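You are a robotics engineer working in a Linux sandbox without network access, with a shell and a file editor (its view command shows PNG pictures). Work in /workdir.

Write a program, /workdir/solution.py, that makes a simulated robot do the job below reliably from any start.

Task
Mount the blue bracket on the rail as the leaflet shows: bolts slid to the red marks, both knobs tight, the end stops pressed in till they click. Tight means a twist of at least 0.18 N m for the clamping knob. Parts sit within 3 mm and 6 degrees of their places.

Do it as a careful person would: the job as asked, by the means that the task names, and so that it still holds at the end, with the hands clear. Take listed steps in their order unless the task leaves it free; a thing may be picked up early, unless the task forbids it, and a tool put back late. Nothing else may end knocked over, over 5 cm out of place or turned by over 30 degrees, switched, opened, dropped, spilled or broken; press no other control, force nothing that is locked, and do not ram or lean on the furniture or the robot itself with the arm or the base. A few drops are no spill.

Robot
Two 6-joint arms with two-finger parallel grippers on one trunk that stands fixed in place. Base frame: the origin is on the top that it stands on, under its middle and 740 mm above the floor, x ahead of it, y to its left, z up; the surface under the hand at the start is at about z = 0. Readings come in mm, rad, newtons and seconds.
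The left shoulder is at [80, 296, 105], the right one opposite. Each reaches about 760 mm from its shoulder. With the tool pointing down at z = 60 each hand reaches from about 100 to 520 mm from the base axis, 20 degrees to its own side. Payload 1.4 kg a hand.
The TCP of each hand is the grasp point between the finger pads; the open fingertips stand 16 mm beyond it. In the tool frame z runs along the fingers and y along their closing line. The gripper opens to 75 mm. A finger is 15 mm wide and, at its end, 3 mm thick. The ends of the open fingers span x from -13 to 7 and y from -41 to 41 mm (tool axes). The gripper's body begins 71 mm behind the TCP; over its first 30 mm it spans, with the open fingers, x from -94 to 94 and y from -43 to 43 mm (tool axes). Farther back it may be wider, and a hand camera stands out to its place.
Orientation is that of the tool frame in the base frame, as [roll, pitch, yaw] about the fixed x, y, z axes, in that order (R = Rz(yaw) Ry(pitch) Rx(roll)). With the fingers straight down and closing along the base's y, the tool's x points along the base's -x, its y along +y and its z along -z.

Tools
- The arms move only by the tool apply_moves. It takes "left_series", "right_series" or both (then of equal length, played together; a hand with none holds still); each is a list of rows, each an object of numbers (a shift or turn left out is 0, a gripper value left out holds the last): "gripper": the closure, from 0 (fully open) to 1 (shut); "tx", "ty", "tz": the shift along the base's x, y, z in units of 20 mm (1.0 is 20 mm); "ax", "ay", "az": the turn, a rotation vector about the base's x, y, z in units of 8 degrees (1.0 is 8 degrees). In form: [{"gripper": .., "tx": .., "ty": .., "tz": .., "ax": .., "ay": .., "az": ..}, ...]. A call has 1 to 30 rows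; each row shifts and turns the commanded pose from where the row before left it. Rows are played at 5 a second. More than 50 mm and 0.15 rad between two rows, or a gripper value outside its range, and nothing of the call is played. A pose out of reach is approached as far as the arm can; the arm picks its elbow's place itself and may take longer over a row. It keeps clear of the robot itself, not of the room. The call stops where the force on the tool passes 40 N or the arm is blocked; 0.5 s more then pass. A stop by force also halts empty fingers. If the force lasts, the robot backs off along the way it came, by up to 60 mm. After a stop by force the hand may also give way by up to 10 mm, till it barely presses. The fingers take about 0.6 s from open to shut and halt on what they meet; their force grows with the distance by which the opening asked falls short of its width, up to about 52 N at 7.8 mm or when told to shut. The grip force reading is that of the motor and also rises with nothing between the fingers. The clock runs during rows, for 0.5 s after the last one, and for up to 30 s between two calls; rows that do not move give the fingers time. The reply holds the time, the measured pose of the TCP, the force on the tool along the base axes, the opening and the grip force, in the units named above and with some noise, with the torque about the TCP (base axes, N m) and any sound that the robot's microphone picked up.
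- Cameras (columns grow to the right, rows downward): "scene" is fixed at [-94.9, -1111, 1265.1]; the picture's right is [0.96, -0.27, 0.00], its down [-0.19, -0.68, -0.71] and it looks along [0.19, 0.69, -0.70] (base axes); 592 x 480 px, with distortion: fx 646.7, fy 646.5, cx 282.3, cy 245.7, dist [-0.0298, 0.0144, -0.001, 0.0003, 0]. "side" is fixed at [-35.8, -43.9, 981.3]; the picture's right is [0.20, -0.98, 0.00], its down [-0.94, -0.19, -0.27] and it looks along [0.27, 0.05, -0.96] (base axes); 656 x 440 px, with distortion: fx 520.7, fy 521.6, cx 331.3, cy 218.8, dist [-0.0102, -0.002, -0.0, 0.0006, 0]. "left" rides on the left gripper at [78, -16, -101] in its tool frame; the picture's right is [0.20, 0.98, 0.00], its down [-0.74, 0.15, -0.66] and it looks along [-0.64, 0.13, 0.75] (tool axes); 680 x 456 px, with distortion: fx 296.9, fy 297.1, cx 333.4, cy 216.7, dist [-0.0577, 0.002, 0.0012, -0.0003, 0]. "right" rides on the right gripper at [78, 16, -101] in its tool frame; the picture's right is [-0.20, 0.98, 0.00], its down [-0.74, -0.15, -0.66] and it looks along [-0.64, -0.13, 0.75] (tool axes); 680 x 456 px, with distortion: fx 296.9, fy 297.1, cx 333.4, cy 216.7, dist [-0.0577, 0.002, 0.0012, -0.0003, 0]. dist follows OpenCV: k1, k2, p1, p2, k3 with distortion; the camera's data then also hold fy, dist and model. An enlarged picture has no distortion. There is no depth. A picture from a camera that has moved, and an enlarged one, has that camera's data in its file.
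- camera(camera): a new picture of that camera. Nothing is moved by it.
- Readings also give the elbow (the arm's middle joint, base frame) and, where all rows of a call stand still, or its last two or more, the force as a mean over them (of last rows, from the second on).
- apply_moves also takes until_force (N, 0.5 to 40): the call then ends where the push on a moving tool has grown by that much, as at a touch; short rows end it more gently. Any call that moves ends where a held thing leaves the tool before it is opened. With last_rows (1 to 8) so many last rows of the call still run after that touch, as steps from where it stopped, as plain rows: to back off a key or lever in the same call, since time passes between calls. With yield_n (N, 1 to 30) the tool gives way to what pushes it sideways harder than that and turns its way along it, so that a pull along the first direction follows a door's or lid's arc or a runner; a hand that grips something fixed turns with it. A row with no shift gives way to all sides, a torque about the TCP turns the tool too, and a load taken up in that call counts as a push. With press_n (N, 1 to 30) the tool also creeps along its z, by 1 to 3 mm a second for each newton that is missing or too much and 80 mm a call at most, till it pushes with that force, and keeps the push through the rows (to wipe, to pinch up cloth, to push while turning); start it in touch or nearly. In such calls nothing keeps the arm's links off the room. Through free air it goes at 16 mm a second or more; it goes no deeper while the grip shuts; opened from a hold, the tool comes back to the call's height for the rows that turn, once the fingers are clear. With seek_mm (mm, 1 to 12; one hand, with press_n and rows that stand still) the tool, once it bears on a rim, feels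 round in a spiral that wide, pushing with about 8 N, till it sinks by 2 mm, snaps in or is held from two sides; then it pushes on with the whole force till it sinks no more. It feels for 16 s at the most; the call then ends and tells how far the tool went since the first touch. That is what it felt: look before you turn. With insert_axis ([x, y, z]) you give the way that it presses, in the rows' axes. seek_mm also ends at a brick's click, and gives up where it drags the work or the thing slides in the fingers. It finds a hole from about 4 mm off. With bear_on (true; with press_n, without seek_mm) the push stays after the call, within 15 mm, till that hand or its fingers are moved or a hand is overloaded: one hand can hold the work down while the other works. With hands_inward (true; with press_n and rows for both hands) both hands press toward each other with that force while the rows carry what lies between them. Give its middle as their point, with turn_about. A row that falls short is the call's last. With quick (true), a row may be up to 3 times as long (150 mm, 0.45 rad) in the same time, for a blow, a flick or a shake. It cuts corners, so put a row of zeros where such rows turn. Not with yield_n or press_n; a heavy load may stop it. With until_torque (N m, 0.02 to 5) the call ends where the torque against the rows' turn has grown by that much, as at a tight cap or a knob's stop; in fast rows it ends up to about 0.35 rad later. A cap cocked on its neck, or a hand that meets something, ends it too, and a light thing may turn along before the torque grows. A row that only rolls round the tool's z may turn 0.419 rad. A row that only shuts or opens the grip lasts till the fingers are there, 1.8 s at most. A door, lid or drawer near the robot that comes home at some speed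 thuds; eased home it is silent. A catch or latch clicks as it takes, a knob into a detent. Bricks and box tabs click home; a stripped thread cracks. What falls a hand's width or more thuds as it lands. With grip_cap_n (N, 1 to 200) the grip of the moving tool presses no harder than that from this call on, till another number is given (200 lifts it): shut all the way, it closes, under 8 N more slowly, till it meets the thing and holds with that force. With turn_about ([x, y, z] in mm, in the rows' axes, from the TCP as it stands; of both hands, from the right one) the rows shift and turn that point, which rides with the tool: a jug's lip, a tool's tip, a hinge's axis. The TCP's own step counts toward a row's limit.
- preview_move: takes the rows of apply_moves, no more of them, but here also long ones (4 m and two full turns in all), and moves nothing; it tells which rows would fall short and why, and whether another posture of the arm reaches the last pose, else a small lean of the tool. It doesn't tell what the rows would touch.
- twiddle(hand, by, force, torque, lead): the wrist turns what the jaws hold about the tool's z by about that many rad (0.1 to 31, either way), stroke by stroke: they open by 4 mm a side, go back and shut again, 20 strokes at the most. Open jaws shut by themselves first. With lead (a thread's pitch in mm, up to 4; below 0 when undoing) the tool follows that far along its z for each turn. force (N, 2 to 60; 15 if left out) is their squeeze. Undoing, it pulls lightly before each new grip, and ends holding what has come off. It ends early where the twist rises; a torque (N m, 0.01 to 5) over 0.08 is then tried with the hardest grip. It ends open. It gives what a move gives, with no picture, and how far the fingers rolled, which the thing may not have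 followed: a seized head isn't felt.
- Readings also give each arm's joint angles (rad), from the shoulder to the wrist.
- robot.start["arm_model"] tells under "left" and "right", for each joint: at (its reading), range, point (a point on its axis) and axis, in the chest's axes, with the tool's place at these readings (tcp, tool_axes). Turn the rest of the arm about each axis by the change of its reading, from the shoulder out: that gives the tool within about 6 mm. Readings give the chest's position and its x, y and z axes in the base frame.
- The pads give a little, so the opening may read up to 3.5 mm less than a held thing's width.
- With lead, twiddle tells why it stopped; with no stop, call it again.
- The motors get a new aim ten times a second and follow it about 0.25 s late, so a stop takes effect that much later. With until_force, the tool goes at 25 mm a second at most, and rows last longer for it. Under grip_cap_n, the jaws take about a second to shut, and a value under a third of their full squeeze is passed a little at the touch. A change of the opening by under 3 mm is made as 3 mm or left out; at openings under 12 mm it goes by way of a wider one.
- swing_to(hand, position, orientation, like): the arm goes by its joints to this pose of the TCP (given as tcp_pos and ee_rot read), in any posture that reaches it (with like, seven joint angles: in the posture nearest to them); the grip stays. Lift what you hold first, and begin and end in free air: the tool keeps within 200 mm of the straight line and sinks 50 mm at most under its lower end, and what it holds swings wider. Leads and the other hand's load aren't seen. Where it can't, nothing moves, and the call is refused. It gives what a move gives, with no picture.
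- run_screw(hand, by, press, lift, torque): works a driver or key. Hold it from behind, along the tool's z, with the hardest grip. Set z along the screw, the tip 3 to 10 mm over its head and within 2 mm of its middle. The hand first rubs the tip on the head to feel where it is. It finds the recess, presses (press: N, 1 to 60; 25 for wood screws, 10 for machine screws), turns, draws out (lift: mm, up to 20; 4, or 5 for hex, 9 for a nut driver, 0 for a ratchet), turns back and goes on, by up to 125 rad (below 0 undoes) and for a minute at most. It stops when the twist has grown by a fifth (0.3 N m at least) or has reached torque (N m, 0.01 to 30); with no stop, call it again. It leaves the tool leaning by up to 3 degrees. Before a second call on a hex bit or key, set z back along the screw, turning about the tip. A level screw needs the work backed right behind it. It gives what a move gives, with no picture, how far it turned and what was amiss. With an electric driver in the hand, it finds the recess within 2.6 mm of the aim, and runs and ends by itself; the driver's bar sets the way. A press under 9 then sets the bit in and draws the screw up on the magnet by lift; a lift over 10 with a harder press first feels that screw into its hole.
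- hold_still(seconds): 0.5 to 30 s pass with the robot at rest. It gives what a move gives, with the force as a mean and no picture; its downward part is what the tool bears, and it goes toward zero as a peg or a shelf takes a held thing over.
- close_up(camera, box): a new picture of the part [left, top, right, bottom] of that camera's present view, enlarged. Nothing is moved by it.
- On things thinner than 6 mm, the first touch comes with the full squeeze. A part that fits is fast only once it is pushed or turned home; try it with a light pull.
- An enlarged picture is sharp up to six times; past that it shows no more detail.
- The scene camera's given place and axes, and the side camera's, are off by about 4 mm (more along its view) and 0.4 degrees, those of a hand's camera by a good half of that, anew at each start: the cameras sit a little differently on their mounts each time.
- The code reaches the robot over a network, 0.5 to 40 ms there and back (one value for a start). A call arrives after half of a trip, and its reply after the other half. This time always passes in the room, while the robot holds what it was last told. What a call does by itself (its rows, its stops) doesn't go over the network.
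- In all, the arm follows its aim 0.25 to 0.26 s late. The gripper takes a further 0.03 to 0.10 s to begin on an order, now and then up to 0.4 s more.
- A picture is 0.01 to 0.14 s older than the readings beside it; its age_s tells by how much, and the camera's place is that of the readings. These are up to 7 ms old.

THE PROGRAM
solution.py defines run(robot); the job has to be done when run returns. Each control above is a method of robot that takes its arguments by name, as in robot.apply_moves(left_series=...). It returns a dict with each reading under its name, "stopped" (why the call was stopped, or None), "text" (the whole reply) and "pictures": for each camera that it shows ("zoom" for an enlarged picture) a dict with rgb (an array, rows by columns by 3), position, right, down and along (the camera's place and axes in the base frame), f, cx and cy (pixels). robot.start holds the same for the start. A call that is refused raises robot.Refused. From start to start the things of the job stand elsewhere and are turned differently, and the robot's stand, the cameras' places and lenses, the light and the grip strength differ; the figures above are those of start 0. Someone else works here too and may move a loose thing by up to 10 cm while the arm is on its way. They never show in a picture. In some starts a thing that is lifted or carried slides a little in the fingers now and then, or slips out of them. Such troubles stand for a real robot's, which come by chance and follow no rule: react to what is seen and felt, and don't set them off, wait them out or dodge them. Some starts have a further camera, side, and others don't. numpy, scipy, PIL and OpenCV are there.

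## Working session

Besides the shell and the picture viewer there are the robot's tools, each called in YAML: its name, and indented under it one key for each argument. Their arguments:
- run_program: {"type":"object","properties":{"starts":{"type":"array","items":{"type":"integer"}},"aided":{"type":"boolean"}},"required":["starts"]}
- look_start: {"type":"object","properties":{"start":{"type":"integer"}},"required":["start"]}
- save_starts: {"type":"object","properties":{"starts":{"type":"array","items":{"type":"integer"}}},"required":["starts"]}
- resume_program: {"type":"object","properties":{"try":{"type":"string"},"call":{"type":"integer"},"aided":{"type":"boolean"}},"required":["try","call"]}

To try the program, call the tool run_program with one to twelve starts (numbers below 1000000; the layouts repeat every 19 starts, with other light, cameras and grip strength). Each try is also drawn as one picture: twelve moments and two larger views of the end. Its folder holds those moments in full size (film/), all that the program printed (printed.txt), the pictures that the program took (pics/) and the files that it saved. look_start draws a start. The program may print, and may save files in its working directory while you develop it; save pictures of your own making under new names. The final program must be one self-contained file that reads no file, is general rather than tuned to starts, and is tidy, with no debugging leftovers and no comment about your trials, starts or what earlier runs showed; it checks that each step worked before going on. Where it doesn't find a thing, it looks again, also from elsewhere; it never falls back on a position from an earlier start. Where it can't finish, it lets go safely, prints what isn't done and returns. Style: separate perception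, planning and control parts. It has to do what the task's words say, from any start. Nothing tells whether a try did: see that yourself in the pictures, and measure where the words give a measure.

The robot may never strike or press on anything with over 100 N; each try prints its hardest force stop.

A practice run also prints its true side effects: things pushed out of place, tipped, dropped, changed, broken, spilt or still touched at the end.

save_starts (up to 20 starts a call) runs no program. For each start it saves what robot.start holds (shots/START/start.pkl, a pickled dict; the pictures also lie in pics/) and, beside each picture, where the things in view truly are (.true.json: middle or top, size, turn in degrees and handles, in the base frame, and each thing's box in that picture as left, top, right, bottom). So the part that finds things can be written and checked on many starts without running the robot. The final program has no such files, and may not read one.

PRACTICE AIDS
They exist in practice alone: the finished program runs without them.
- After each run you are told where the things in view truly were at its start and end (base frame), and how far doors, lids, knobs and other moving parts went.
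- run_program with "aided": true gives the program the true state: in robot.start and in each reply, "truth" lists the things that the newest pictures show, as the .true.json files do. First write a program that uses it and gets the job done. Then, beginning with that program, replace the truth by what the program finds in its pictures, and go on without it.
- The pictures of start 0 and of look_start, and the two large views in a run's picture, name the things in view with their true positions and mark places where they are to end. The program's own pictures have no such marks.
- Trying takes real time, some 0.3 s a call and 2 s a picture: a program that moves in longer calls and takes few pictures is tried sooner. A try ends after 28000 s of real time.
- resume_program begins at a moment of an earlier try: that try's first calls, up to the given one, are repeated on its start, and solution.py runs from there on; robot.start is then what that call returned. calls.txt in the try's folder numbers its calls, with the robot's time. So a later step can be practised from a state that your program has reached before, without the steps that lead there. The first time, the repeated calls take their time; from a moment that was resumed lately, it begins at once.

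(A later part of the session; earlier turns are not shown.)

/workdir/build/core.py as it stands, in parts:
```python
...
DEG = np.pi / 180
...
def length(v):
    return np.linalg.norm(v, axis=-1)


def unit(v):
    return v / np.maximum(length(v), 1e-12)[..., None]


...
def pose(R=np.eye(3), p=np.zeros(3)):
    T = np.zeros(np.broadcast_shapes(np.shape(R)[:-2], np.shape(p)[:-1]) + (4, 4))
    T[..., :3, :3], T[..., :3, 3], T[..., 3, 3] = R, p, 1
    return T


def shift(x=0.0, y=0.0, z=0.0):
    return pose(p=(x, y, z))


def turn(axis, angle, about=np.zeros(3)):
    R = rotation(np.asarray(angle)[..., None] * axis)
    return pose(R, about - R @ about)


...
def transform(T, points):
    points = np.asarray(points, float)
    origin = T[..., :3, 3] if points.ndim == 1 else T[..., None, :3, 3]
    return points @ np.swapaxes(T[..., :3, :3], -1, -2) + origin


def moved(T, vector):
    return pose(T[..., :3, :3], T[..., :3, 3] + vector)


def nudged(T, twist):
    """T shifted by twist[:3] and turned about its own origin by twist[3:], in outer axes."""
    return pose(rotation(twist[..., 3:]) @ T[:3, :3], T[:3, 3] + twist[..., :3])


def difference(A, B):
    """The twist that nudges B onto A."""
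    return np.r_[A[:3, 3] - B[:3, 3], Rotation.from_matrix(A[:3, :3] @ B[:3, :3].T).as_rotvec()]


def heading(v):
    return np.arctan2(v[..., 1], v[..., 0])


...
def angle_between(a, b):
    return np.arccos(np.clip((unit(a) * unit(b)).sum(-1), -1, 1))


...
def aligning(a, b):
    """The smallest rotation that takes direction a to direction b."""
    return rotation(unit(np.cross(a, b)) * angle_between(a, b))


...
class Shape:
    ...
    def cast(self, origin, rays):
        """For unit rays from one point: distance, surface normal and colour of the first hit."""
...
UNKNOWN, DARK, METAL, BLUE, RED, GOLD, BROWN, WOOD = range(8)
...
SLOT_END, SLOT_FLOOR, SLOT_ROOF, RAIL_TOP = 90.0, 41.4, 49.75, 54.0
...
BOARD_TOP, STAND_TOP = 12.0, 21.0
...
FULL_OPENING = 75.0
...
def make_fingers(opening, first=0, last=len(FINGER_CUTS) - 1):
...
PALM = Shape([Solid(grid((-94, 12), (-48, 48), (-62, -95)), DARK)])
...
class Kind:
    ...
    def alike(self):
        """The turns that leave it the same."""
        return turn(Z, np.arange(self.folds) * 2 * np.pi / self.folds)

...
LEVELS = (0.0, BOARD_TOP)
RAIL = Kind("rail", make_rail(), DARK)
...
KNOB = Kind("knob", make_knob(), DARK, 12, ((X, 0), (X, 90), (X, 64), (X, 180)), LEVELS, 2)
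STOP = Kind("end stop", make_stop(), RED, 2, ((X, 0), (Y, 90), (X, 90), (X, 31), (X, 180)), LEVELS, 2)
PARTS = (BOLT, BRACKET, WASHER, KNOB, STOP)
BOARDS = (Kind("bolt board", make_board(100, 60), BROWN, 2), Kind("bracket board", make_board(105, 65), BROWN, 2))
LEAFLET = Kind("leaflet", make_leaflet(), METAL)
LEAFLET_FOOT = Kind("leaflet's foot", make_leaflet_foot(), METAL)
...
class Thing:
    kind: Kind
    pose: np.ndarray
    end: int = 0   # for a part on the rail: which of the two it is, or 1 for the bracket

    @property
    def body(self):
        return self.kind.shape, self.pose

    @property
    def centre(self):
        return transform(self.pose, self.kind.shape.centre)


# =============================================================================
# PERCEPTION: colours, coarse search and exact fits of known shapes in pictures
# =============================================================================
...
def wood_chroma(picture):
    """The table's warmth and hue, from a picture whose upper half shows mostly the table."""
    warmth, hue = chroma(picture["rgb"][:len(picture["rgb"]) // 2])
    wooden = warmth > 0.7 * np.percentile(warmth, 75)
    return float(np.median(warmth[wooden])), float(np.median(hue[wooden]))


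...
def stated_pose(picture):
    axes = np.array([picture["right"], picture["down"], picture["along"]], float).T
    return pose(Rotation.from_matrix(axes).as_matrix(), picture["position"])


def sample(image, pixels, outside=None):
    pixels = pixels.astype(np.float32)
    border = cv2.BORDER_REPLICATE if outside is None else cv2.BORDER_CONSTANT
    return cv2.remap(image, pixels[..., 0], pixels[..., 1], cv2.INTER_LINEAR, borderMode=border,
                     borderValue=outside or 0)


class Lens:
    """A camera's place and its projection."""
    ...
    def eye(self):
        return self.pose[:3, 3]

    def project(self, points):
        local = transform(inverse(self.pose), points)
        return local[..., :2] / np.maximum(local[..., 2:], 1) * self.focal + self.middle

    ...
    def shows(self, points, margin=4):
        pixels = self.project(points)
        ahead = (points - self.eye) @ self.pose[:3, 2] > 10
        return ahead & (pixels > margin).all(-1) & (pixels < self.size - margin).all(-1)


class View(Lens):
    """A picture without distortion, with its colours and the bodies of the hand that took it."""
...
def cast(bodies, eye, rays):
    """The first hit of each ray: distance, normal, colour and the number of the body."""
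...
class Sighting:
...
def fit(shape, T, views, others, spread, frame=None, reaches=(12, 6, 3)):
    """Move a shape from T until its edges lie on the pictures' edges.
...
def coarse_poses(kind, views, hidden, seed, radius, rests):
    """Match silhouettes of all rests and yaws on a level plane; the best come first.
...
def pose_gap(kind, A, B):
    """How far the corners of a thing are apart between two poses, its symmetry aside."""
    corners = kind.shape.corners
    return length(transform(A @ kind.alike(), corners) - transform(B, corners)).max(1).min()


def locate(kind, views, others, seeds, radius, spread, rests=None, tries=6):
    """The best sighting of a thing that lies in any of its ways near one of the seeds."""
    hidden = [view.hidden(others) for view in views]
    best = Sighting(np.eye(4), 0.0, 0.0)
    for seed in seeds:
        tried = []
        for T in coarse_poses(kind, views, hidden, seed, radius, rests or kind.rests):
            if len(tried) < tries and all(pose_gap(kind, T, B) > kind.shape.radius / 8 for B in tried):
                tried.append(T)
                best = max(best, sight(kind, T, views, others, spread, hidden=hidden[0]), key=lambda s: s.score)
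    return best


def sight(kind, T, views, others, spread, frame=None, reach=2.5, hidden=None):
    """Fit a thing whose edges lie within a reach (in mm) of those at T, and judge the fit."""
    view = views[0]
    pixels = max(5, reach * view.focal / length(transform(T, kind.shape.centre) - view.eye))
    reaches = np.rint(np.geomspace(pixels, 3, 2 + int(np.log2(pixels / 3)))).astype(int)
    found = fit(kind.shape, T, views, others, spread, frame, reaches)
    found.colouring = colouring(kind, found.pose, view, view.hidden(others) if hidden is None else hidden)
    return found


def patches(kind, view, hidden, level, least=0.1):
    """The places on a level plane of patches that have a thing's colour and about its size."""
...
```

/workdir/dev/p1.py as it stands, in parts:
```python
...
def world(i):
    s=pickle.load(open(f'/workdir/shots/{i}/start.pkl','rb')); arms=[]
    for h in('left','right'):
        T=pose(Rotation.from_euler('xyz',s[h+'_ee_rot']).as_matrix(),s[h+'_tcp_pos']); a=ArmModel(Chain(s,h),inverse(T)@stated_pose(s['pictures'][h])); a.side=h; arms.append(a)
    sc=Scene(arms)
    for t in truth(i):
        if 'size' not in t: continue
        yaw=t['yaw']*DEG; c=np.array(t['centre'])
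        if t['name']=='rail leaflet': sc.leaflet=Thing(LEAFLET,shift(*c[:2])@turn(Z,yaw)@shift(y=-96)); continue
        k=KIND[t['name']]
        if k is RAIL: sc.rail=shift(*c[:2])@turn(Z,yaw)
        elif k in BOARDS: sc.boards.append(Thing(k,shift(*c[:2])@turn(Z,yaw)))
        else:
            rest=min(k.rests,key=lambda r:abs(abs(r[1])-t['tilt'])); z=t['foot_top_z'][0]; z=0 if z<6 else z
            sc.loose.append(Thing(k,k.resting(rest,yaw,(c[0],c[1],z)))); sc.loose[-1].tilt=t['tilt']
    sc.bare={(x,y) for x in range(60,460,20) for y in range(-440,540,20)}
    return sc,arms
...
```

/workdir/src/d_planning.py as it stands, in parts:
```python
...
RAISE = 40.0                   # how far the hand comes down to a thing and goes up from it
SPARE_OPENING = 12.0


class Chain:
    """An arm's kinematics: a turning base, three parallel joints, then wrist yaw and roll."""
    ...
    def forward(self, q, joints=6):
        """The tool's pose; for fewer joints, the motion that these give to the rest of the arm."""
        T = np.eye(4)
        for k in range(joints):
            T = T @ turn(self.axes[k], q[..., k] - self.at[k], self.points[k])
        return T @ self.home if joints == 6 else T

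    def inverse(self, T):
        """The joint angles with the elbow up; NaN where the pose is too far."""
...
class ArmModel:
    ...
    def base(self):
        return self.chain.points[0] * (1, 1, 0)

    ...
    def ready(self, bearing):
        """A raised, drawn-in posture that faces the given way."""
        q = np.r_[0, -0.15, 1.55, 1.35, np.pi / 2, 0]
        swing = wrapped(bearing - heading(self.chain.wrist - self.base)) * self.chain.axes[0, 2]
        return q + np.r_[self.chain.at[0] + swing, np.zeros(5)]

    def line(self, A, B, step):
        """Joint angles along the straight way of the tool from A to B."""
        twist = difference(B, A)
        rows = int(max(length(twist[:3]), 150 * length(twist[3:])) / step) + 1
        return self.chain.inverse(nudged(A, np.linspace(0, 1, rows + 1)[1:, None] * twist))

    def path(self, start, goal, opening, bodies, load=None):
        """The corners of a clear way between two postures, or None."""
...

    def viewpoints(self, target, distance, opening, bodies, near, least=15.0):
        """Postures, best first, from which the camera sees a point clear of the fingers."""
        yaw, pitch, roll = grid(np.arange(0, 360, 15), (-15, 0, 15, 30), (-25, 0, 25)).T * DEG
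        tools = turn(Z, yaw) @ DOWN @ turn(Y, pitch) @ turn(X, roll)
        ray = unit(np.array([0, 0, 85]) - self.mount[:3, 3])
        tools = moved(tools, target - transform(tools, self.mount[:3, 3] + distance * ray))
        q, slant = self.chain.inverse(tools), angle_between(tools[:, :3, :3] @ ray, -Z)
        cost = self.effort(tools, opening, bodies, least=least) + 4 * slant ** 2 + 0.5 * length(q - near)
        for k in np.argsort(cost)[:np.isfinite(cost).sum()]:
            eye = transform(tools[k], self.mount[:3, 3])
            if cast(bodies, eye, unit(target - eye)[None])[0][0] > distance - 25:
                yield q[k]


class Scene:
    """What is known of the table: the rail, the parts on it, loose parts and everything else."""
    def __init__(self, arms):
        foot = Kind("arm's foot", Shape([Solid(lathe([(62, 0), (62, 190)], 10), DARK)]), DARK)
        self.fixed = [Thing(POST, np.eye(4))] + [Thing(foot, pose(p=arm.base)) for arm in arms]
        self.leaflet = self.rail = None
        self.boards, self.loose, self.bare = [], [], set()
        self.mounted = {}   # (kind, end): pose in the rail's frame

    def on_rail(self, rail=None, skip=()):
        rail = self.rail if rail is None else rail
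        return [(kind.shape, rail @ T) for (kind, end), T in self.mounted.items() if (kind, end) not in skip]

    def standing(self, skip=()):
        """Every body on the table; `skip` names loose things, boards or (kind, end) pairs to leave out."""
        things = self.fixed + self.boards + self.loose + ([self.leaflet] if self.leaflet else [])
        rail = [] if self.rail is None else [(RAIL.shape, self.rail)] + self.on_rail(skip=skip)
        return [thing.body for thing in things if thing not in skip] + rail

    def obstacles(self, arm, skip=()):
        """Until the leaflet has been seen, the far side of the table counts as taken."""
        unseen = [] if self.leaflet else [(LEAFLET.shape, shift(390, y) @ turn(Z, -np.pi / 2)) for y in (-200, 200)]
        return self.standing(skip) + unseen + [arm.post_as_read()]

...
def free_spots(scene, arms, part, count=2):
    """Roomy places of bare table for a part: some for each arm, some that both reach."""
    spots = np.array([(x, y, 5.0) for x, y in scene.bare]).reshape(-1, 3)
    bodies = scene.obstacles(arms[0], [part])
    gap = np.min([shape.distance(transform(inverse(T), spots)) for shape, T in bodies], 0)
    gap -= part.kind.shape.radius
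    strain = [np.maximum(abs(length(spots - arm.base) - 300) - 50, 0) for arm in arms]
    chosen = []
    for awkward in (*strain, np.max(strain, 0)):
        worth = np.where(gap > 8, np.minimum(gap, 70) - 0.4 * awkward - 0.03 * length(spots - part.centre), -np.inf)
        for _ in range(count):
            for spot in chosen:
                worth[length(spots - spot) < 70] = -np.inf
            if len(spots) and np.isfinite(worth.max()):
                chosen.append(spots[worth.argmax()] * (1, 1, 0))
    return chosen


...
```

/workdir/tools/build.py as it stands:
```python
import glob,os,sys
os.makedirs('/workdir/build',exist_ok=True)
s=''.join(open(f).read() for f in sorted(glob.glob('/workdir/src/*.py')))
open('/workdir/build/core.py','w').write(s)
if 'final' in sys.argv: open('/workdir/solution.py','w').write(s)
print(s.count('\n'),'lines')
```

```bash
cd /workdir && python - <<'E'
s=open('src/d_planning.py').read()
s=s.replace("self.boards, self.loose, self.bare = [], [], set()","self.boards, self.loose = [], []\n        self.bare = np.zeros(CELLS.shape[:2], bool)")
s=s.replace("SPARE_OPENING = 12.0\n","SPARE_OPENING = 12.0\nCELL = 10.0\nCELLS = np.dstack(np.meshgrid(np.arange(0, 560, CELL), np.arange(-660, 660, CELL), [0.0], indexing=\"ij\"))\n")
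s=s.replace('''    spots = np.array([(x, y, 5.0) for x, y in scene.bare]).reshape(-1, 3)
''','''    spots = CELLS[scene.bare] + 5 * Z
''').replace('''    gap -= part.kind.shape.radius
''','''    unseen = cv2.distanceTransform(np.pad(scene.bare, 1).astype(np.uint8), cv2.DIST_L2, 3)[1:-1, 1:-1]
    gap = np.minimum(gap, CELL * unseen[scene.bare] + 15) - part.kind.shape.radius
''')
open('src/d_planning.py','w').write(s)
s=open('dev/p1.py').read()
s=s.replace("sc.bare={(x,y) for x in range(60,460,20) for y in range(-440,540,20)}","sc.bare=(CELLS[...,0]>50)&(CELLS[...,0]<460)&(abs(CELLS[...,1])<520)")
open('dev/p1.py','w').write(s)
s=open('src/b_shapes.py').read()
s=s.replace("((X, 0), (Y, 90), (X, 90), (X, 31), (X, 180)), LEVELS, 2)","((X, 0), (Y, 90), (X, 90), (X, 31), (X, 180)), (0.0, 13.0), 2)")
s=s.replace("    end: int = 0   # for a part on the rail: which of the two it is, or 1 for the bracket\n","")
open('src/b_shapes.py','w').write(s)
s=open('src/c_perception.py').read()
a=s.index("def locate("); b=s.index("def sight(")
s=s[:a]+'''def locate(kind, views, others, seed, radius, spread, tries=6, reach=2.5):
    """The best sighting of a thing that lies in any of its ways within a radius of the seed."""
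    hidden = [view.hidden(others) for view in views]
    tried, best = [], Sighting(np.eye(4), 0.0, 0.0)
    for T in coarse_poses(kind, views, hidden, seed, radius, kind.rests):
        if len(tried) < tries and all(pose_gap(kind, T, B) > kind.shape.radius / 8 for B in tried):
            tried.append(T)
            found = sight(kind, T, views, others, spread, reach=reach, hidden=hidden[0])
            best = max(best, found, key=lambda s: s.score)
    return best


def settled(kind, found, view, others):
    """The sighting with the part put square on the nearest top, unless it is seen to lean."""
    T, centre = found.pose, transform(found.pose, kind.shape.centre)
    ups = np.vstack([kind.alike()[:, :3, :3] @ turn(axis, tilt * DEG)[2, :3] for axis, tilt in kind.rests])
    up = ups[(ups @ T[2, :3]).argmax()]
    T = pose(aligning(T[:3, :3] @ up, Z) @ T[:3, :3])
    T = moved(T, centre - transform(T, kind.shape.centre))
    rise = min(np.array(kind.heights) - transform(T, kind.shape.corners)[:, 2].min(), key=abs)
    if abs(rise) > 7 or angle_between(up, found.pose[2, :3]) > 15 * DEG:
        return found
    ray = centre - view.eye
    square = sight(kind, moved(T, ray * rise / ray[2]), [view], others, (3, 3, 1.2, 0.008, 0.008, 0.1), reach=1)
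    return square if square.support > found.support - 0.05 and square.strain < 25 else found


'''+s[b:]
open('src/c_perception.py','w').write(s)
E
cat > src/e_control.py <<'E'


# =============================================================================
# CONTROL: moving the soft arms exactly, gripping, and taking pictures
# =============================================================================

ROW_NAMES = ("tx", "ty", "tz", "ax", "ay", "az")
ROW_UNITS = np.repeat([20.0, 8 * DEG], 3)
DITHER = np.array([1, 1, -1, 1, -1, 1])


class Trouble(Exception):
    """Something didn't go as planned."""


class Arm(ArmModel):
    """One arm with its gripper and camera.

    Friction lets each joint trail its command by some slack, so moves lead by that slack
    and the command is then taken back to the middle, where the joint stays put.
    """

    def __init__(self, robot, side):
        self.robot, self.side, self.lens = robot, side, robot.start["pictures"][side]
        super().__init__(Chain(robot.start, side), np.eye(4))
        self.note(robot.start)
        self.mount = inverse(self.tool) @ stated_pose(self.lens)
        self.wood = wood_chroma(self.lens)
        self.command, self.slack = self.reading, np.full(6, 0.016)
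        self.held = None   # the part in the fingers, with its pose in the tool frame

    def note(self, reply):
        R = Rotation.from_euler("xyz", reply[f"{self.side}_ee_rot"]).as_matrix()
        self.reading = self.chain.inverse(pose(R, reply[f"{self.side}_tcp_pos"]))
        self.opening = float(reply[f"{self.side}_width"])
        self.wrench = np.r_[reply[f"{self.side}_wrist_force"], reply[f"{self.side}_ft_torque"]]
        self.report = reply["text"]

    @property
    def joints(self):
        return self.reading + self.offsets

    @property
    def tool(self):
        return self.chain.forward(self.joints)

    def send(self, rows):
        for first in range(0, len(rows), 30):
            reply = self.robot.apply_moves(**{f"{self.side}_series": rows[first:first + 30]})
            self.note(reply)
            if reply["stopped"]:
                self.command = self.reading
                raise Trouble(f"the {self.side} arm stopped: {reply['stopped']}")

    def play(self, commands):
        """Send these joint commands, one a row; steps too long for a row are split."""
        poses, rows = self.chain.forward(np.vstack([self.command, commands])), []
        for A, B in zip(poses, poses[1:]):
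            twist = difference(B, A)
            parts = int(max(length(twist[:3]) / 48, length(twist[3:]) / 0.145)) + 1
            rows += [dict(zip(ROW_NAMES, map(float, twist / parts / ROW_UNITS)))] * parts
        self.send(rows)
        self.command = np.array(commands[-1])

    def leading(self, path):
        """Commands that make the joints follow a path of true angles in spite of their friction."""
        link, lead, commands = self.reading, np.zeros(6), []
        for q in np.asarray(path) - self.offsets:
            if not np.isfinite(q).all():
                raise Trouble(f"the way is out of the {self.side} arm's reach")
            moving = abs(q - link) > 0.001
            lead = np.where(moving, np.sign(q - link) * self.slack, lead)
            if not commands:
                commands.append(link + lead)
            link = np.where(moving, q, link)
            commands.append(link + lead)
        return commands

    def follow(self, path):
        commands = self.leading(path)
        self.play(commands + [commands[-1]] * 2 + [path[-1] - self.offsets])

    def slide(self, T, step=8.0):
        """Move the tool straight to T, by about `step` mm a row."""
        self.follow(self.line(self.tool, T, step))

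    def settle(self, q):
        """Go to a posture close by and rock the joints ever less, which centres them in their slack."""
        middle, rocks = q - self.offsets, []
        for k, extra in enumerate((0.007, 0.006, 0.003, 0.002, -0.001, -0.002, -0.005, -0.006)):
            rocks += [middle + (-1) ** k * DITHER * np.maximum(self.slack + extra, 0)] * 2
        self.play(self.leading([q]) + rocks + [middle])
        self.command = self.reading

    def reach(self, T, tolerance=0.5, tries=3):
        """Bring the tool exactly to a pose close by."""
        for _ in range(tries):
            self.settle(self.chain.inverse(T))
            if length(self.tool[:3, 3] - T[:3, 3]) < tolerance:
                break

    def sweep(self, corners):
        """Follow the corners of a way through free air, easing in and out."""
        dense = np.vstack([np.linspace(a, b, 20) for a, b in zip(corners, corners[1:])])
        tools = self.chain.forward(dense)
        steps = np.array([difference(B, A) for A, B in zip(tools, tools[1:])])
        size = np.r_[0, np.cumsum(np.maximum(length(steps[:, :3]) / 36, length(steps[:, 3:]) / 0.125) + 1e-9)]
        rows = np.arange(int(size[-1]) + 3)
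        speed = np.minimum(np.minimum(rows, rows[::-1]) * 0.4 + 0.25, 1)
        at = np.cumsum(speed) / speed.sum() * size[-1]
        self.follow(np.column_stack([np.interp(at, size, column) for column in dense.T]))

    def travel(self, goal, bodies):
        """Go to a posture by a way that keeps the arm and its load clear of the bodies."""
        load = None if self.held is None else transform(self.held.pose, self.held.kind.shape.corners)
        way = self.path(self.joints, goal, self.opening, bodies, load)
        if way is None:
            raise Trouble(f"no clear way for the {self.side} arm")
        self.sweep(way)
        if abs(self.joints - goal).max() > 0.08:
            self.command = self.reading
            raise Trouble(f"the {self.side} arm fell short")

    def feel_slack(self):
        """Rock all joints past their friction, in free air, to learn its size and the middle."""
        middle, swing, ends = self.command, 0.06, []
        for sign in (1, -1, 1):
            self.play(np.vstack([np.linspace(self.command, middle + sign * swing * DITHER, 5), [middle + sign * swing * DITHER]]))
            ends.append(self.reading)
        self.slack = np.clip(swing - abs(ends[2] - ends[1]) / 2, 0.002, 0.05)
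        self.command = self.command + (ends[1] + ends[2]) / 2 - middle
        self.follow([self.joints])

    def grip(self, opening):
        self.send([{"gripper": float(np.clip(1 - opening / FULL_OPENING, 0, 1))}])

    def look(self, points=None):
        """A view from the hand's camera; an enlarged one if points are given that it has to show."""
        camera = self.tool @ self.mount
        if points is None:
            picture = self.robot.camera(camera=self.side)["pictures"][self.side]
        else:
            picture = self.robot.close_up(camera=self.side, box=self.frame(camera, points))["pictures"]["zoom"]
        hand = [(make_fingers(round(self.opening, 1)), self.tool), (PALM, self.tool)]
        return View(picture, camera, self.wood, hand)

    def frame(self, camera, points):
        """The box of the camera's picture that holds these points."""
        lens = Lens(self.lens, camera)
        slopes = np.clip((lens.project(points) - lens.middle) / lens.focal, -1.3, 1.3)
        bent = 1 + (0 if self.lens.get("dist") is None else self.lens["dist"][0]) * (slopes ** 2).sum(1, keepdims=True)
        pixels = np.clip(slopes * bent * lens.focal + lens.middle, 0, lens.size)
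        half = lens.size * np.clip((np.ptp(pixels, axis=0) / lens.size).max(), 1 / 6, 1) / 2
        middle = np.clip((pixels.min(0) + pixels.max(0)) / 2, half, lens.size - half)
        return [int(v) for v in (*(middle - half), *(middle + half))]

    def find_fingers(self):
        """Correct the camera's place on the hand by where it sees the fingers."""
        fingers = make_fingers(round(self.opening, 1), 0, 4)
        view = self.look(transform(self.tool, np.vstack([fingers.corners, [(0, 0, 30)]])))
        view.hand = []
        rest = [(make_fingers(round(self.opening, 1), 4), self.tool)]
        found = fit(fingers, self.tool, [view], rest, (2, 2, 3, 0.004, 0.004, 0.004), view.pose, (24, 14, 8, 4, 3))
        if found.support > 0.25:
            self.mount = inverse(found.pose) @ view.pose
        return found.support > 0.25


def calibrate(arms, mounts, sightings, rail):
    """Fit the joints' offsets and the cameras' places to sightings of the rail; returns the rail's pose.

    A sighting holds the arm, its joint readings and the rail's pose in the camera's frame.
    """
    def unpack(x):
        flat = shift(*x[:2]) @ turn(Z, x[2])
        return flat, x[3:].reshape(-1, 12)

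    def misfit(x):
        flat, tweaks = unpack(x)
        errors = [(tweaks / np.repeat([0.04, 0.4, 0.003], [6, 3, 3])).ravel()]
        for arm, mount, tweak in zip(arms, mounts, tweaks):
            own = [(reading, seen) for by, reading, seen in sightings if by is arm]
            if own:
                readings, seen = map(np.array, zip(*own))
                tools = flat @ inverse(nudged(np.eye(4), tweak[6:]) @ mount @ seen)
                errors.append(np.nan_to_num(arm.chain.inverse(tools) - readings - tweak[:6], nan=1).ravel() / 0.003)
        return np.concatenate(errors)

    guess = np.r_[rail[:2, 3], heading(rail[:3, 0]), np.ravel([np.r_[arm.offsets, np.zeros(6)] for arm in arms])]
    flat, tweaks = unpack(least_squares(misfit, guess, loss="soft_l1", f_scale=1.5, x_scale="jac").x)
    for arm, mount, tweak in zip(arms, mounts, tweaks):
        arm.offsets, arm.mount = tweak[:6], nudged(np.eye(4), tweak[6:]) @ mount
    return flat
E
cat > src/f_survey.py <<'E'


# =============================================================================
# THE JOB
# =============================================================================

GOOD = 0.62          # the score from which a sighting is believed
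LOOSE_SPREAD = (4, 4, 6, 0.08, 0.08, 0.15)
LOOKOUTS = [(x, s * y) for s in (1, -1) for x, y in ((170, 70), (320, 70), (320, 230), (190, 230), (190, 390), (320, 390))]
FAR_LOOKOUTS = [(x, s * y) for s in (1, -1) for x, y in ((90, 130), (250, 0), (410, 150), (420, 330), (280, 520), (120, 520))]


def around(point, radius):
    return np.asarray(point) + radius * np.vstack([np.eye(3), -np.eye(3)])


class Surveyor:
    """Uses the hands' cameras to calibrate the arms and to keep the scene up to date."""

    def __init__(self, robot):
        self.arms = [Arm(robot, side) for side in ("left", "right")]
        self.scene, self.active = Scene(self.arms), None

    def park(self, arm):
        arm.travel(arm.ready(np.sign(arm.base[1]) * 70 * DEG), self.scene.obstacles(arm))

    def use(self, arm):
        """Only one arm is over the table at a time."""
        if self.active not in (None, arm):
            self.park(self.active)
        self.active = arm

    def nearest_arms(self, place):
        """The arms in the order of their fitness to look at a place."""
        return sorted(self.arms, key=lambda arm: length(arm.base[:2] - place[:2]) - 130 * (arm is self.active))

    def view_from(self, arm, target, distance, near=None, least=15.0, skip=(), rank=0):
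        """Bring an arm's camera to see a point; tells whether there was a way."""
        bodies, near = self.scene.obstacles(arm), arm.joints if near is None else near
        sights = arm.viewpoints(np.asarray(target, float), distance, arm.opening, bodies,
                                self.scene.standing(skip), near, least)
        for q in itertools.islice(sights, rank, rank + 3):
            self.use(arm)
            try:
                arm.travel(q, bodies)
                return True
            except Trouble:
                continue
        return False

    def get_ready(self):
        for arm in self.arms:
            arm.find_fingers()
            arm.sweep([arm.joints, arm.ready(heading(arm.tool[:3, 3] - arm.base))])
            arm.feel_slack()
            self.park(arm)
        self.calibrate_arms()
        self.find_leaflet()
        self.find_things()

    def search_rail(self, arm):
        """Look for the rail anywhere on the table; returns the view and the rail's pose."""
        first = [] if self.scene.rail is None else [self.scene.rail[:2, 3]]
        for place in first + sorted([(240, 0)] + LOOKOUTS, key=lambda p: length(np.array(p) - (240, 0))):
            if self.view_from(arm, (*place, 60), 270, least=35, skip=self.scene.boards):
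                view, others = arm.look(), [thing.body for thing in self.scene.fixed]
                found = locate(RAIL, [view], others, np.r_[place, 0], 170, (20, 20, 20, 0.1, 0.1, 0.1), 4, 10)
                if found.score > 0.5:
                    return view, found.pose
        raise Trouble("the rail wasn't found")

    def see_rail(self, view, others=(), reach=4.0):
        """The rail's pose as a view shows it, or None if it isn't near where it was."""
        rail = self.scene.rail
        found = sight(RAIL, rail, [view], [*self.scene.on_rail(), *others], (reach, reach, reach, 0.02, 0.02, 0.02), reach=reach)
        return found.pose if found.support > 0.35 else None

    def calibrate_arms(self):
        """See the rail from several postures of each arm, and fit the arms' errors to that."""
        mounts, sightings = [arm.mount for arm in self.arms], []
        for arm in self.arms:
            view, seen = self.search_rail(arm)
            if self.scene.rail is None:
                self.scene.rail = seen
            sightings.append((arm, arm.reading, inverse(view.pose) @ seen))
            self.scene.rail = calibrate(self.arms, mounts, sightings, self.scene.rail)
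            for along, roll in ((-50, -1.5), (50, -1.5), (50, 0), (-50, 0), (-50, 1.5), (50, 1.5)):
                near = np.r_[arm.joints[:3], 1.2, np.pi / 2, 3 * roll]
                if self.view_from(arm, transform(self.scene.rail, (along, 0, RAIL_TOP + 1)), 190, near, 25):
                    view = arm.look()
                    seen = self.see_rail(view, reach=10)
                    if seen is not None:
                        sightings.append((arm, arm.reading, inverse(view.pose) @ seen))
                        self.scene.rail = calibrate(self.arms, mounts, sightings, self.scene.rail)
        self.sightings = sightings

    def find_leaflet(self):
        for arm, y in itertools.product(self.nearest_arms(np.zeros(2)), (0, 150, -150)):
            self.use(arm)
            arm.travel(arm.ready(heading(np.array([450, y, 0]) - arm.base)), self.scene.obstacles(arm))
            view, others = arm.look(), self.scene.standing()
            for T in coarse_poses(LEAFLET_FOOT, [view], [view.hidden(others)], np.array([450, y, 0.0]), 250,
                                  LEAFLET_FOOT.rests)[:1]:
                found = sight(LEAFLET, T, [view], others, (15, 15, 2, 0.01, 0.01, 0.05), reach=15)
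                if found.support > 0.3:
                    self.scene.leaflet = Thing(LEAFLET, found.pose)
                    return

    def missing(self, kind):
        held = [arm.held for arm in self.arms if arm.held]
        known = [part.kind for part in self.scene.loose + held] + [k for k, _ in self.scene.mounted]
        return kind.count - known.count(kind)

    def find_things(self):
        views = [self.scan(place) for place in sorted(LOOKOUTS, key=lambda p: p[1] > 0)]
        self.find_boards([view for view in views if view is not None])

    def scan(self, place):
        """Look at a stretch of table and bring the loose parts up to date; returns the view."""
        scene, target = self.scene, np.r_[place, 20.0]
        arm = next((arm for arm in self.nearest_arms(target) if self.view_from(arm, target, 290, skip=scene.loose)), None)
        if arm is None:
            return None
        view = arm.look()
        hidden = view.hidden(scene.standing(scene.boards + scene.loose))
        bare = np.float32(view.colours[WOOD] > 0.5) * ~hidden
        scene.bare |= (sample(bare, view.project(CELLS), 0) > 0.9) & (length(CELLS - view.eye) < 550)
        for kind in PARTS:
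            self.spot(arm, view, kind)
        return view

    def spot(self, arm, view, kind):
        """Take a close look at each unexplained patch that might be a missing part of this kind."""
        scene, looked = self.scene, []
        for place in patches(kind, view, view.hidden(scene.standing(scene.boards), 4), 20):
            looked += [part.centre for part in scene.loose if part.kind is kind]
            near = any(length((place - other)[:2]) < kind.shape.radius for other in looked)
            if self.missing(kind) and not near and self.within_reach(place) and length(place - view.eye) < 420:
                looked.append(place)
                found = self.inspect(arm, kind, place)
                if found is not None:
                    scene.loose.append(Thing(kind, found))

    def within_reach(self, place):
        return place[0] > 20 and min(length((place - arm.base)[:2]) for arm in self.arms) < 520

    def inspect(self, arm, kind, place, skip=()):
        """The pose of a part near a place, from a close-up; None if there is none to be seen."""
        radius, others = kind.shape.radius, self.scene.standing([*self.scene.boards, *skip])
        view = arm.look(around(place, 1.3 * radius + 12))
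        seed = np.r_[place[:2], np.mean(kind.heights)]
        found = locate(kind, [view], others, seed, 0.7 * radius + 8, LOOSE_SPREAD)
        if found.score < GOOD or not view.shows(transform(found.pose, kind.shape.corners)).all():
            return None
        return settled(kind, found, view, others).pose

    def find_boards(self, views):
        scene = self.scene
        for _ in BOARDS:
            others = scene.standing()
            seeds = [(place, view) for view in views
                     for place in patches(BOARDS[0], view, view.hidden(others), BOARD_TOP, 0.3)[:1]]
            seeds.sort(key=lambda pair: length(pair[0] - pair[1].eye))
            for place, _ in seeds[:3]:
                close = sorted(views, key=lambda view: angle_between(place - view.eye, view.pose[:3, :3] @ (0, -0.3, 1)))[:4]
                found, kind = max(((locate(kind, close, others, place * (1, 1, 0), 90, (8, 8, 1, 0.005, 0.005, 0.05), 2, 6), kind)
                                   for kind in BOARDS), key=lambda pair: pair[0].score)
                if found.score > 0.35:
                    scene.boards.append(Thing(kind, found.pose))
                    break
E
python - <<'E'
s=open('/workdir/src/d_planning.py').read()
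s=s.replace("def viewpoints(self, target, distance, opening, bodies, near, least=15.0):","def viewpoints(self, target, distance, opening, bodies, screens, near, least):").replace("if cast(bodies, eye, unit(target - eye)[None])[0][0] > distance - 25:","if cast(screens, eye, unit(target - eye)[None])[0][0] > distance - 25:")
open('/workdir/src/d_planning.py','w').write(s)
E
cat > dev/harness.py <<'E'
"""dev only: logs calls, fits and state"""
import os; os.environ['OMP_NUM_THREADS']=os.environ['OPENBLAS_NUM_THREADS']='1'
import sys,pickle,time,traceback,shutil; sys.path[:0]=['/workdir/build']
import core
from core import np,cv2
cv2.setNumThreads(1); np.set_printoptions(precision=1,suppress=True,linewidth=200)
class Spy:
    def __init__(s,robot,n0=0):
        s.r=robot; s.start=robot.start; s.Refused=robot.Refused; s.n=n0; s.clock=0; s.calls=[]; s.f=open('dev.log','w',buffering=1); s.t0=time.time(); s.fits=[]; s.truth=robot.start.get('truth')
    def log(s,*a): print('[%d %.0fs/%.0f]'%(s.n,s.clock,time.time()-s.t0),*a,file=s.f)
    def __getattr__(s,name):
        fn=getattr(s.r,name)
        def call(**k):
            r=fn(**k); s.n+=1; s.clock=r.get('clock',s.clock); s.truth=r.get('truth',s.truth)
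            s.calls.append((s.n,name,k,{a:b for a,b in r.items() if a not in('pictures','truth')}))
            extra=[l for l in r['text'].split('\n') if not l.startswith(('left_','right_','clock','chest','left joints','right joints','left mean','right mean')) and 'times; it has' not in l and l.strip()]
            if name not in('camera','close_up') and(r['stopped'] or extra): s.log('  !',name,r['stopped'],' | '.join(extra)[:400])
            return r
        return call
    def __getstate__(s): return {}
    def __setstate__(s,d): pass
NAMES={id(v.shape):k for k,v in vars(core).items() if isinstance(v,core.Kind)}
NAMES.update({id(b.shape):'BOARD%d'%i for i,b in enumerate(core.BOARDS)})
def install(spy):
    core.log=spy.log
    look=core.Arm.look
    def look2(self,*a,**k):
        v=look(self,*a,**k); v.n=spy.n; spy.fits.append(('view',spy.n,self.side,v.pose,self.wood,self.opening,self.tool,self.reading)); return v
    core.Arm.look=look2
    depth=[0]
    def wrap(name):
        fn=getattr(core,name)
        def w(*a,**k):
            depth[0]+=1; t=time.process_time()
            try: r=fn(*a,**k)
            finally: depth[0]-=1
            if depth[0]==0:
                shape=a[0] if name=='fit' else a[0].shape; views=a[1] if name=='locate' else [a[2]] if name=='settled' else a[2]; others=a[2] if name=='locate' else a[3]
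                nm=NAMES.get(id(shape),'FINGERS')
                spy.fits.append(('fit',[v.n for v in views],name,nm,r.pose,r.support,r.colouring,r.strain,[(NAMES.get(id(s)),T) for s,T in others]))
                spy.log('   ',name,nm,'pic',views[0].n,'sup %.2f col %.2f strain %.1f score %.2f'%(r.support,r.colouring,r.strain,r.score),core.transform(r.pose,shape.centre),'tilt %.1f'%(core.angle_between(r.pose[:3,2],core.Z)/core.DEG),'%.1fs'%(time.process_time()-t))
            return r
        setattr(core,name,w)
    for n in('fit','sight','locate','settled'): wrap(n)
class P(pickle.Pickler):
    def persistent_id(s,o):
        if isinstance(o,Spy): return 'robot'
        for k,v in vars(core).items():
            if v is o and isinstance(o,core.Kind): return k
        for i,b in enumerate(core.BOARDS):
            if b is o: return 'BOARDS[%d]'%i
def save(obj,f): P(open(f,'wb')).dump(obj)
def restore(f,robot=None):
    class U(pickle.Unpickler):
        def persistent_load(s,k): return robot if k=='robot' else eval(k,vars(core))
    return U(open(f,'rb')).load()
def finish(spy): pickle.dump((spy.calls,spy.fits),open('spy.pkl','wb'))
E
cat > solution.py <<'E'
import sys; sys.path.insert(0,'/workdir/dev')
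from harness import *
def run(robot):
    spy=Spy(robot); install(spy)
    try:
        s=core.Surveyor(spy); m0=[a.mount for a in s.arms]
        s.get_ready()
        for a,m in zip(s.arms,m0): spy.log(a.side,'slack',a.slack*1000,'offsets',a.offsets*1000,'mount',core.difference(a.mount,m)*[1,1,1,1e3,1e3,1e3],'wood',a.wood)
        for t in s.scene.loose+s.scene.boards+[s.scene.leaflet]:
            if t: spy.log(t.kind.name,t.centre)
        save(s,'state.pkl')
    except Exception: spy.log(traceback.format_exc())
    finish(spy)
E
python tools/build.py
```

```text
1388 lines
```

run_program:
  starts: [0,13]

```text
start 0: the program ran to its end; ended at 27 s after 14 calls; force stops 0; side effects: none; picture: runs/013_start0/film.png
truly, at the start (base frame, mm): slotted rail middle [198.0, 47.0, 27.0], turned 179.0 degrees; angle bracket middle [297.0, -205.0, 35.0], turned -90.0 degrees; short slot bolt middle [326.0, 322.0, 28.0], turned 74.0 degrees; gold washer middle [226.0, 305.0, 23.0], turned -111.0 degrees; short slot bolt middle [286.0, 302.0, 28.0], turned -78.0 degrees; gold washer middle [201.0, 239.0, 23.0], turned -111.0 degrees; clamping knob middle [209.0, -149.0, 24.0], turned -54.0 degrees; end stop middle [237.0, -315.0, 24.0], turned -90.0 degrees; clamping knob middle [236.0, -262.0, 24.0], turned 109.0 degrees; end stop middle [297.0, -315.0, 24.0], turned -90.0 degrees; rail leaflet middle [540.0, 120.0, 133.0], turned -74.0 degrees; bracket board middle [265.0, -240.0, 10.0], turned -90.0 degrees; short bolt board middle [250.0, 285.0, 12.0], turned -111.0 degrees
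truly, at the end (base frame, mm): slotted rail middle [198.0, 47.0, 27.0], turned 179.0 degrees; angle bracket middle [297.0, -205.0, 35.0], turned -90.0 degrees; short slot bolt middle [326.0, 322.0, 28.0], turned 74.0 degrees; gold washer middle [226.0, 305.0, 23.0], turned -111.0 degrees; short slot bolt middle [286.0, 302.0, 28.0], turned -78.0 degrees; gold washer middle [201.0, 239.0, 23.0], turned -111.0 degrees; clamping knob middle [209.0, -149.0, 24.0], turned -54.0 degrees; end stop middle [237.0, -315.0, 24.0], turned -90.0 degrees; clamping knob middle [236.0, -262.0, 24.0], turned 109.0 degrees; end stop middle [297.0, -315.0, 24.0], turned -90.0 degrees; blue cloth middle [135.0, -682.0, 20.0], its own corners [[141.0, -562.0, 1.0], [179.0, -674.0, 3.0], [58.0, -740.0, 1.0], [79.0, -615.0, 1.0]], 29% lying open; short bolt board middle [250.0, 285.0, 12.0], turned -111.0 degrees; bracket board middle [265.0, -240.0, 10.0], turned -90.0 degrees

start 13: the program ran to its end; ended at 27 s after 14 calls; force stops 0; side effects: none; picture: runs/013_start13/film.png
truly, at the start (base frame, mm): slotted rail middle [236.0, 40.0, 27.0], turned -4.0 degrees; angle bracket middle [325.0, -260.0, 35.0], turned 139.0 degrees; short slot bolt middle [326.0, 254.0, 28.0], turned 96.0 degrees; gold washer middle [238.0, 246.0, 23.0], turned -87.0 degrees; short slot bolt middle [223.0, 111.0, 6.0], turned -90.0 degrees; gold washer middle [242.0, 176.0, 23.0], turned -87.0 degrees; clamping knob middle [184.0, -192.0, 15.0], turned -90.0 degrees; end stop middle [237.0, -365.0, 24.0], turned -90.0 degrees; clamping knob middle [225.0, -289.0, 24.0], turned -90.0 degrees; end stop middle [297.0, -365.0, 24.0], turned -90.0 degrees; bracket board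 middle [265.0, -290.0, 10.0], turned -90.0 degrees; short bolt board middle [269.0, 238.0, 12.0], turned -87.0 degrees; rail leaflet middle [532.0, -20.0, 133.0], turned -99.0 degrees
truly, at the end (base frame, mm): slotted rail middle [236.0, 40.0, 27.0], turned -4.0 degrees; angle bracket middle [325.0, -260.0, 35.0], turned 139.0 degrees; short slot bolt middle [326.0, 254.0, 28.0], turned 96.0 degrees; gold washer middle [238.0, 246.0, 23.0], turned -87.0 degrees; short slot bolt middle [223.0, 111.0, 6.0], turned -90.0 degrees; gold washer middle [242.0, 176.0, 23.0], turned -87.0 degrees; clamping knob middle [184.0, -192.0, 15.0], turned -90.0 degrees; end stop middle [237.0, -365.0, 24.0], turned -90.0 degrees; clamping knob middle [225.0, -289.0, 24.0], turned -90.0 degrees; end stop middle [297.0, -365.0, 24.0], turned -90.0 degrees; blue cloth middle [135.0, -732.0, 20.0], its own corners [[141.0, -612.0, 1.0], [179.0, -724.0, 3.0], [58.0, -790.0, 1.0], [79.0, -665.0, 1.0]], 29% lying open; bracket board middle [265.0, -290.0, 10.0], turned -90.0 degrees; short bolt board middle [269.0, 238.0, 12.0], turned -87.0 degrees
```

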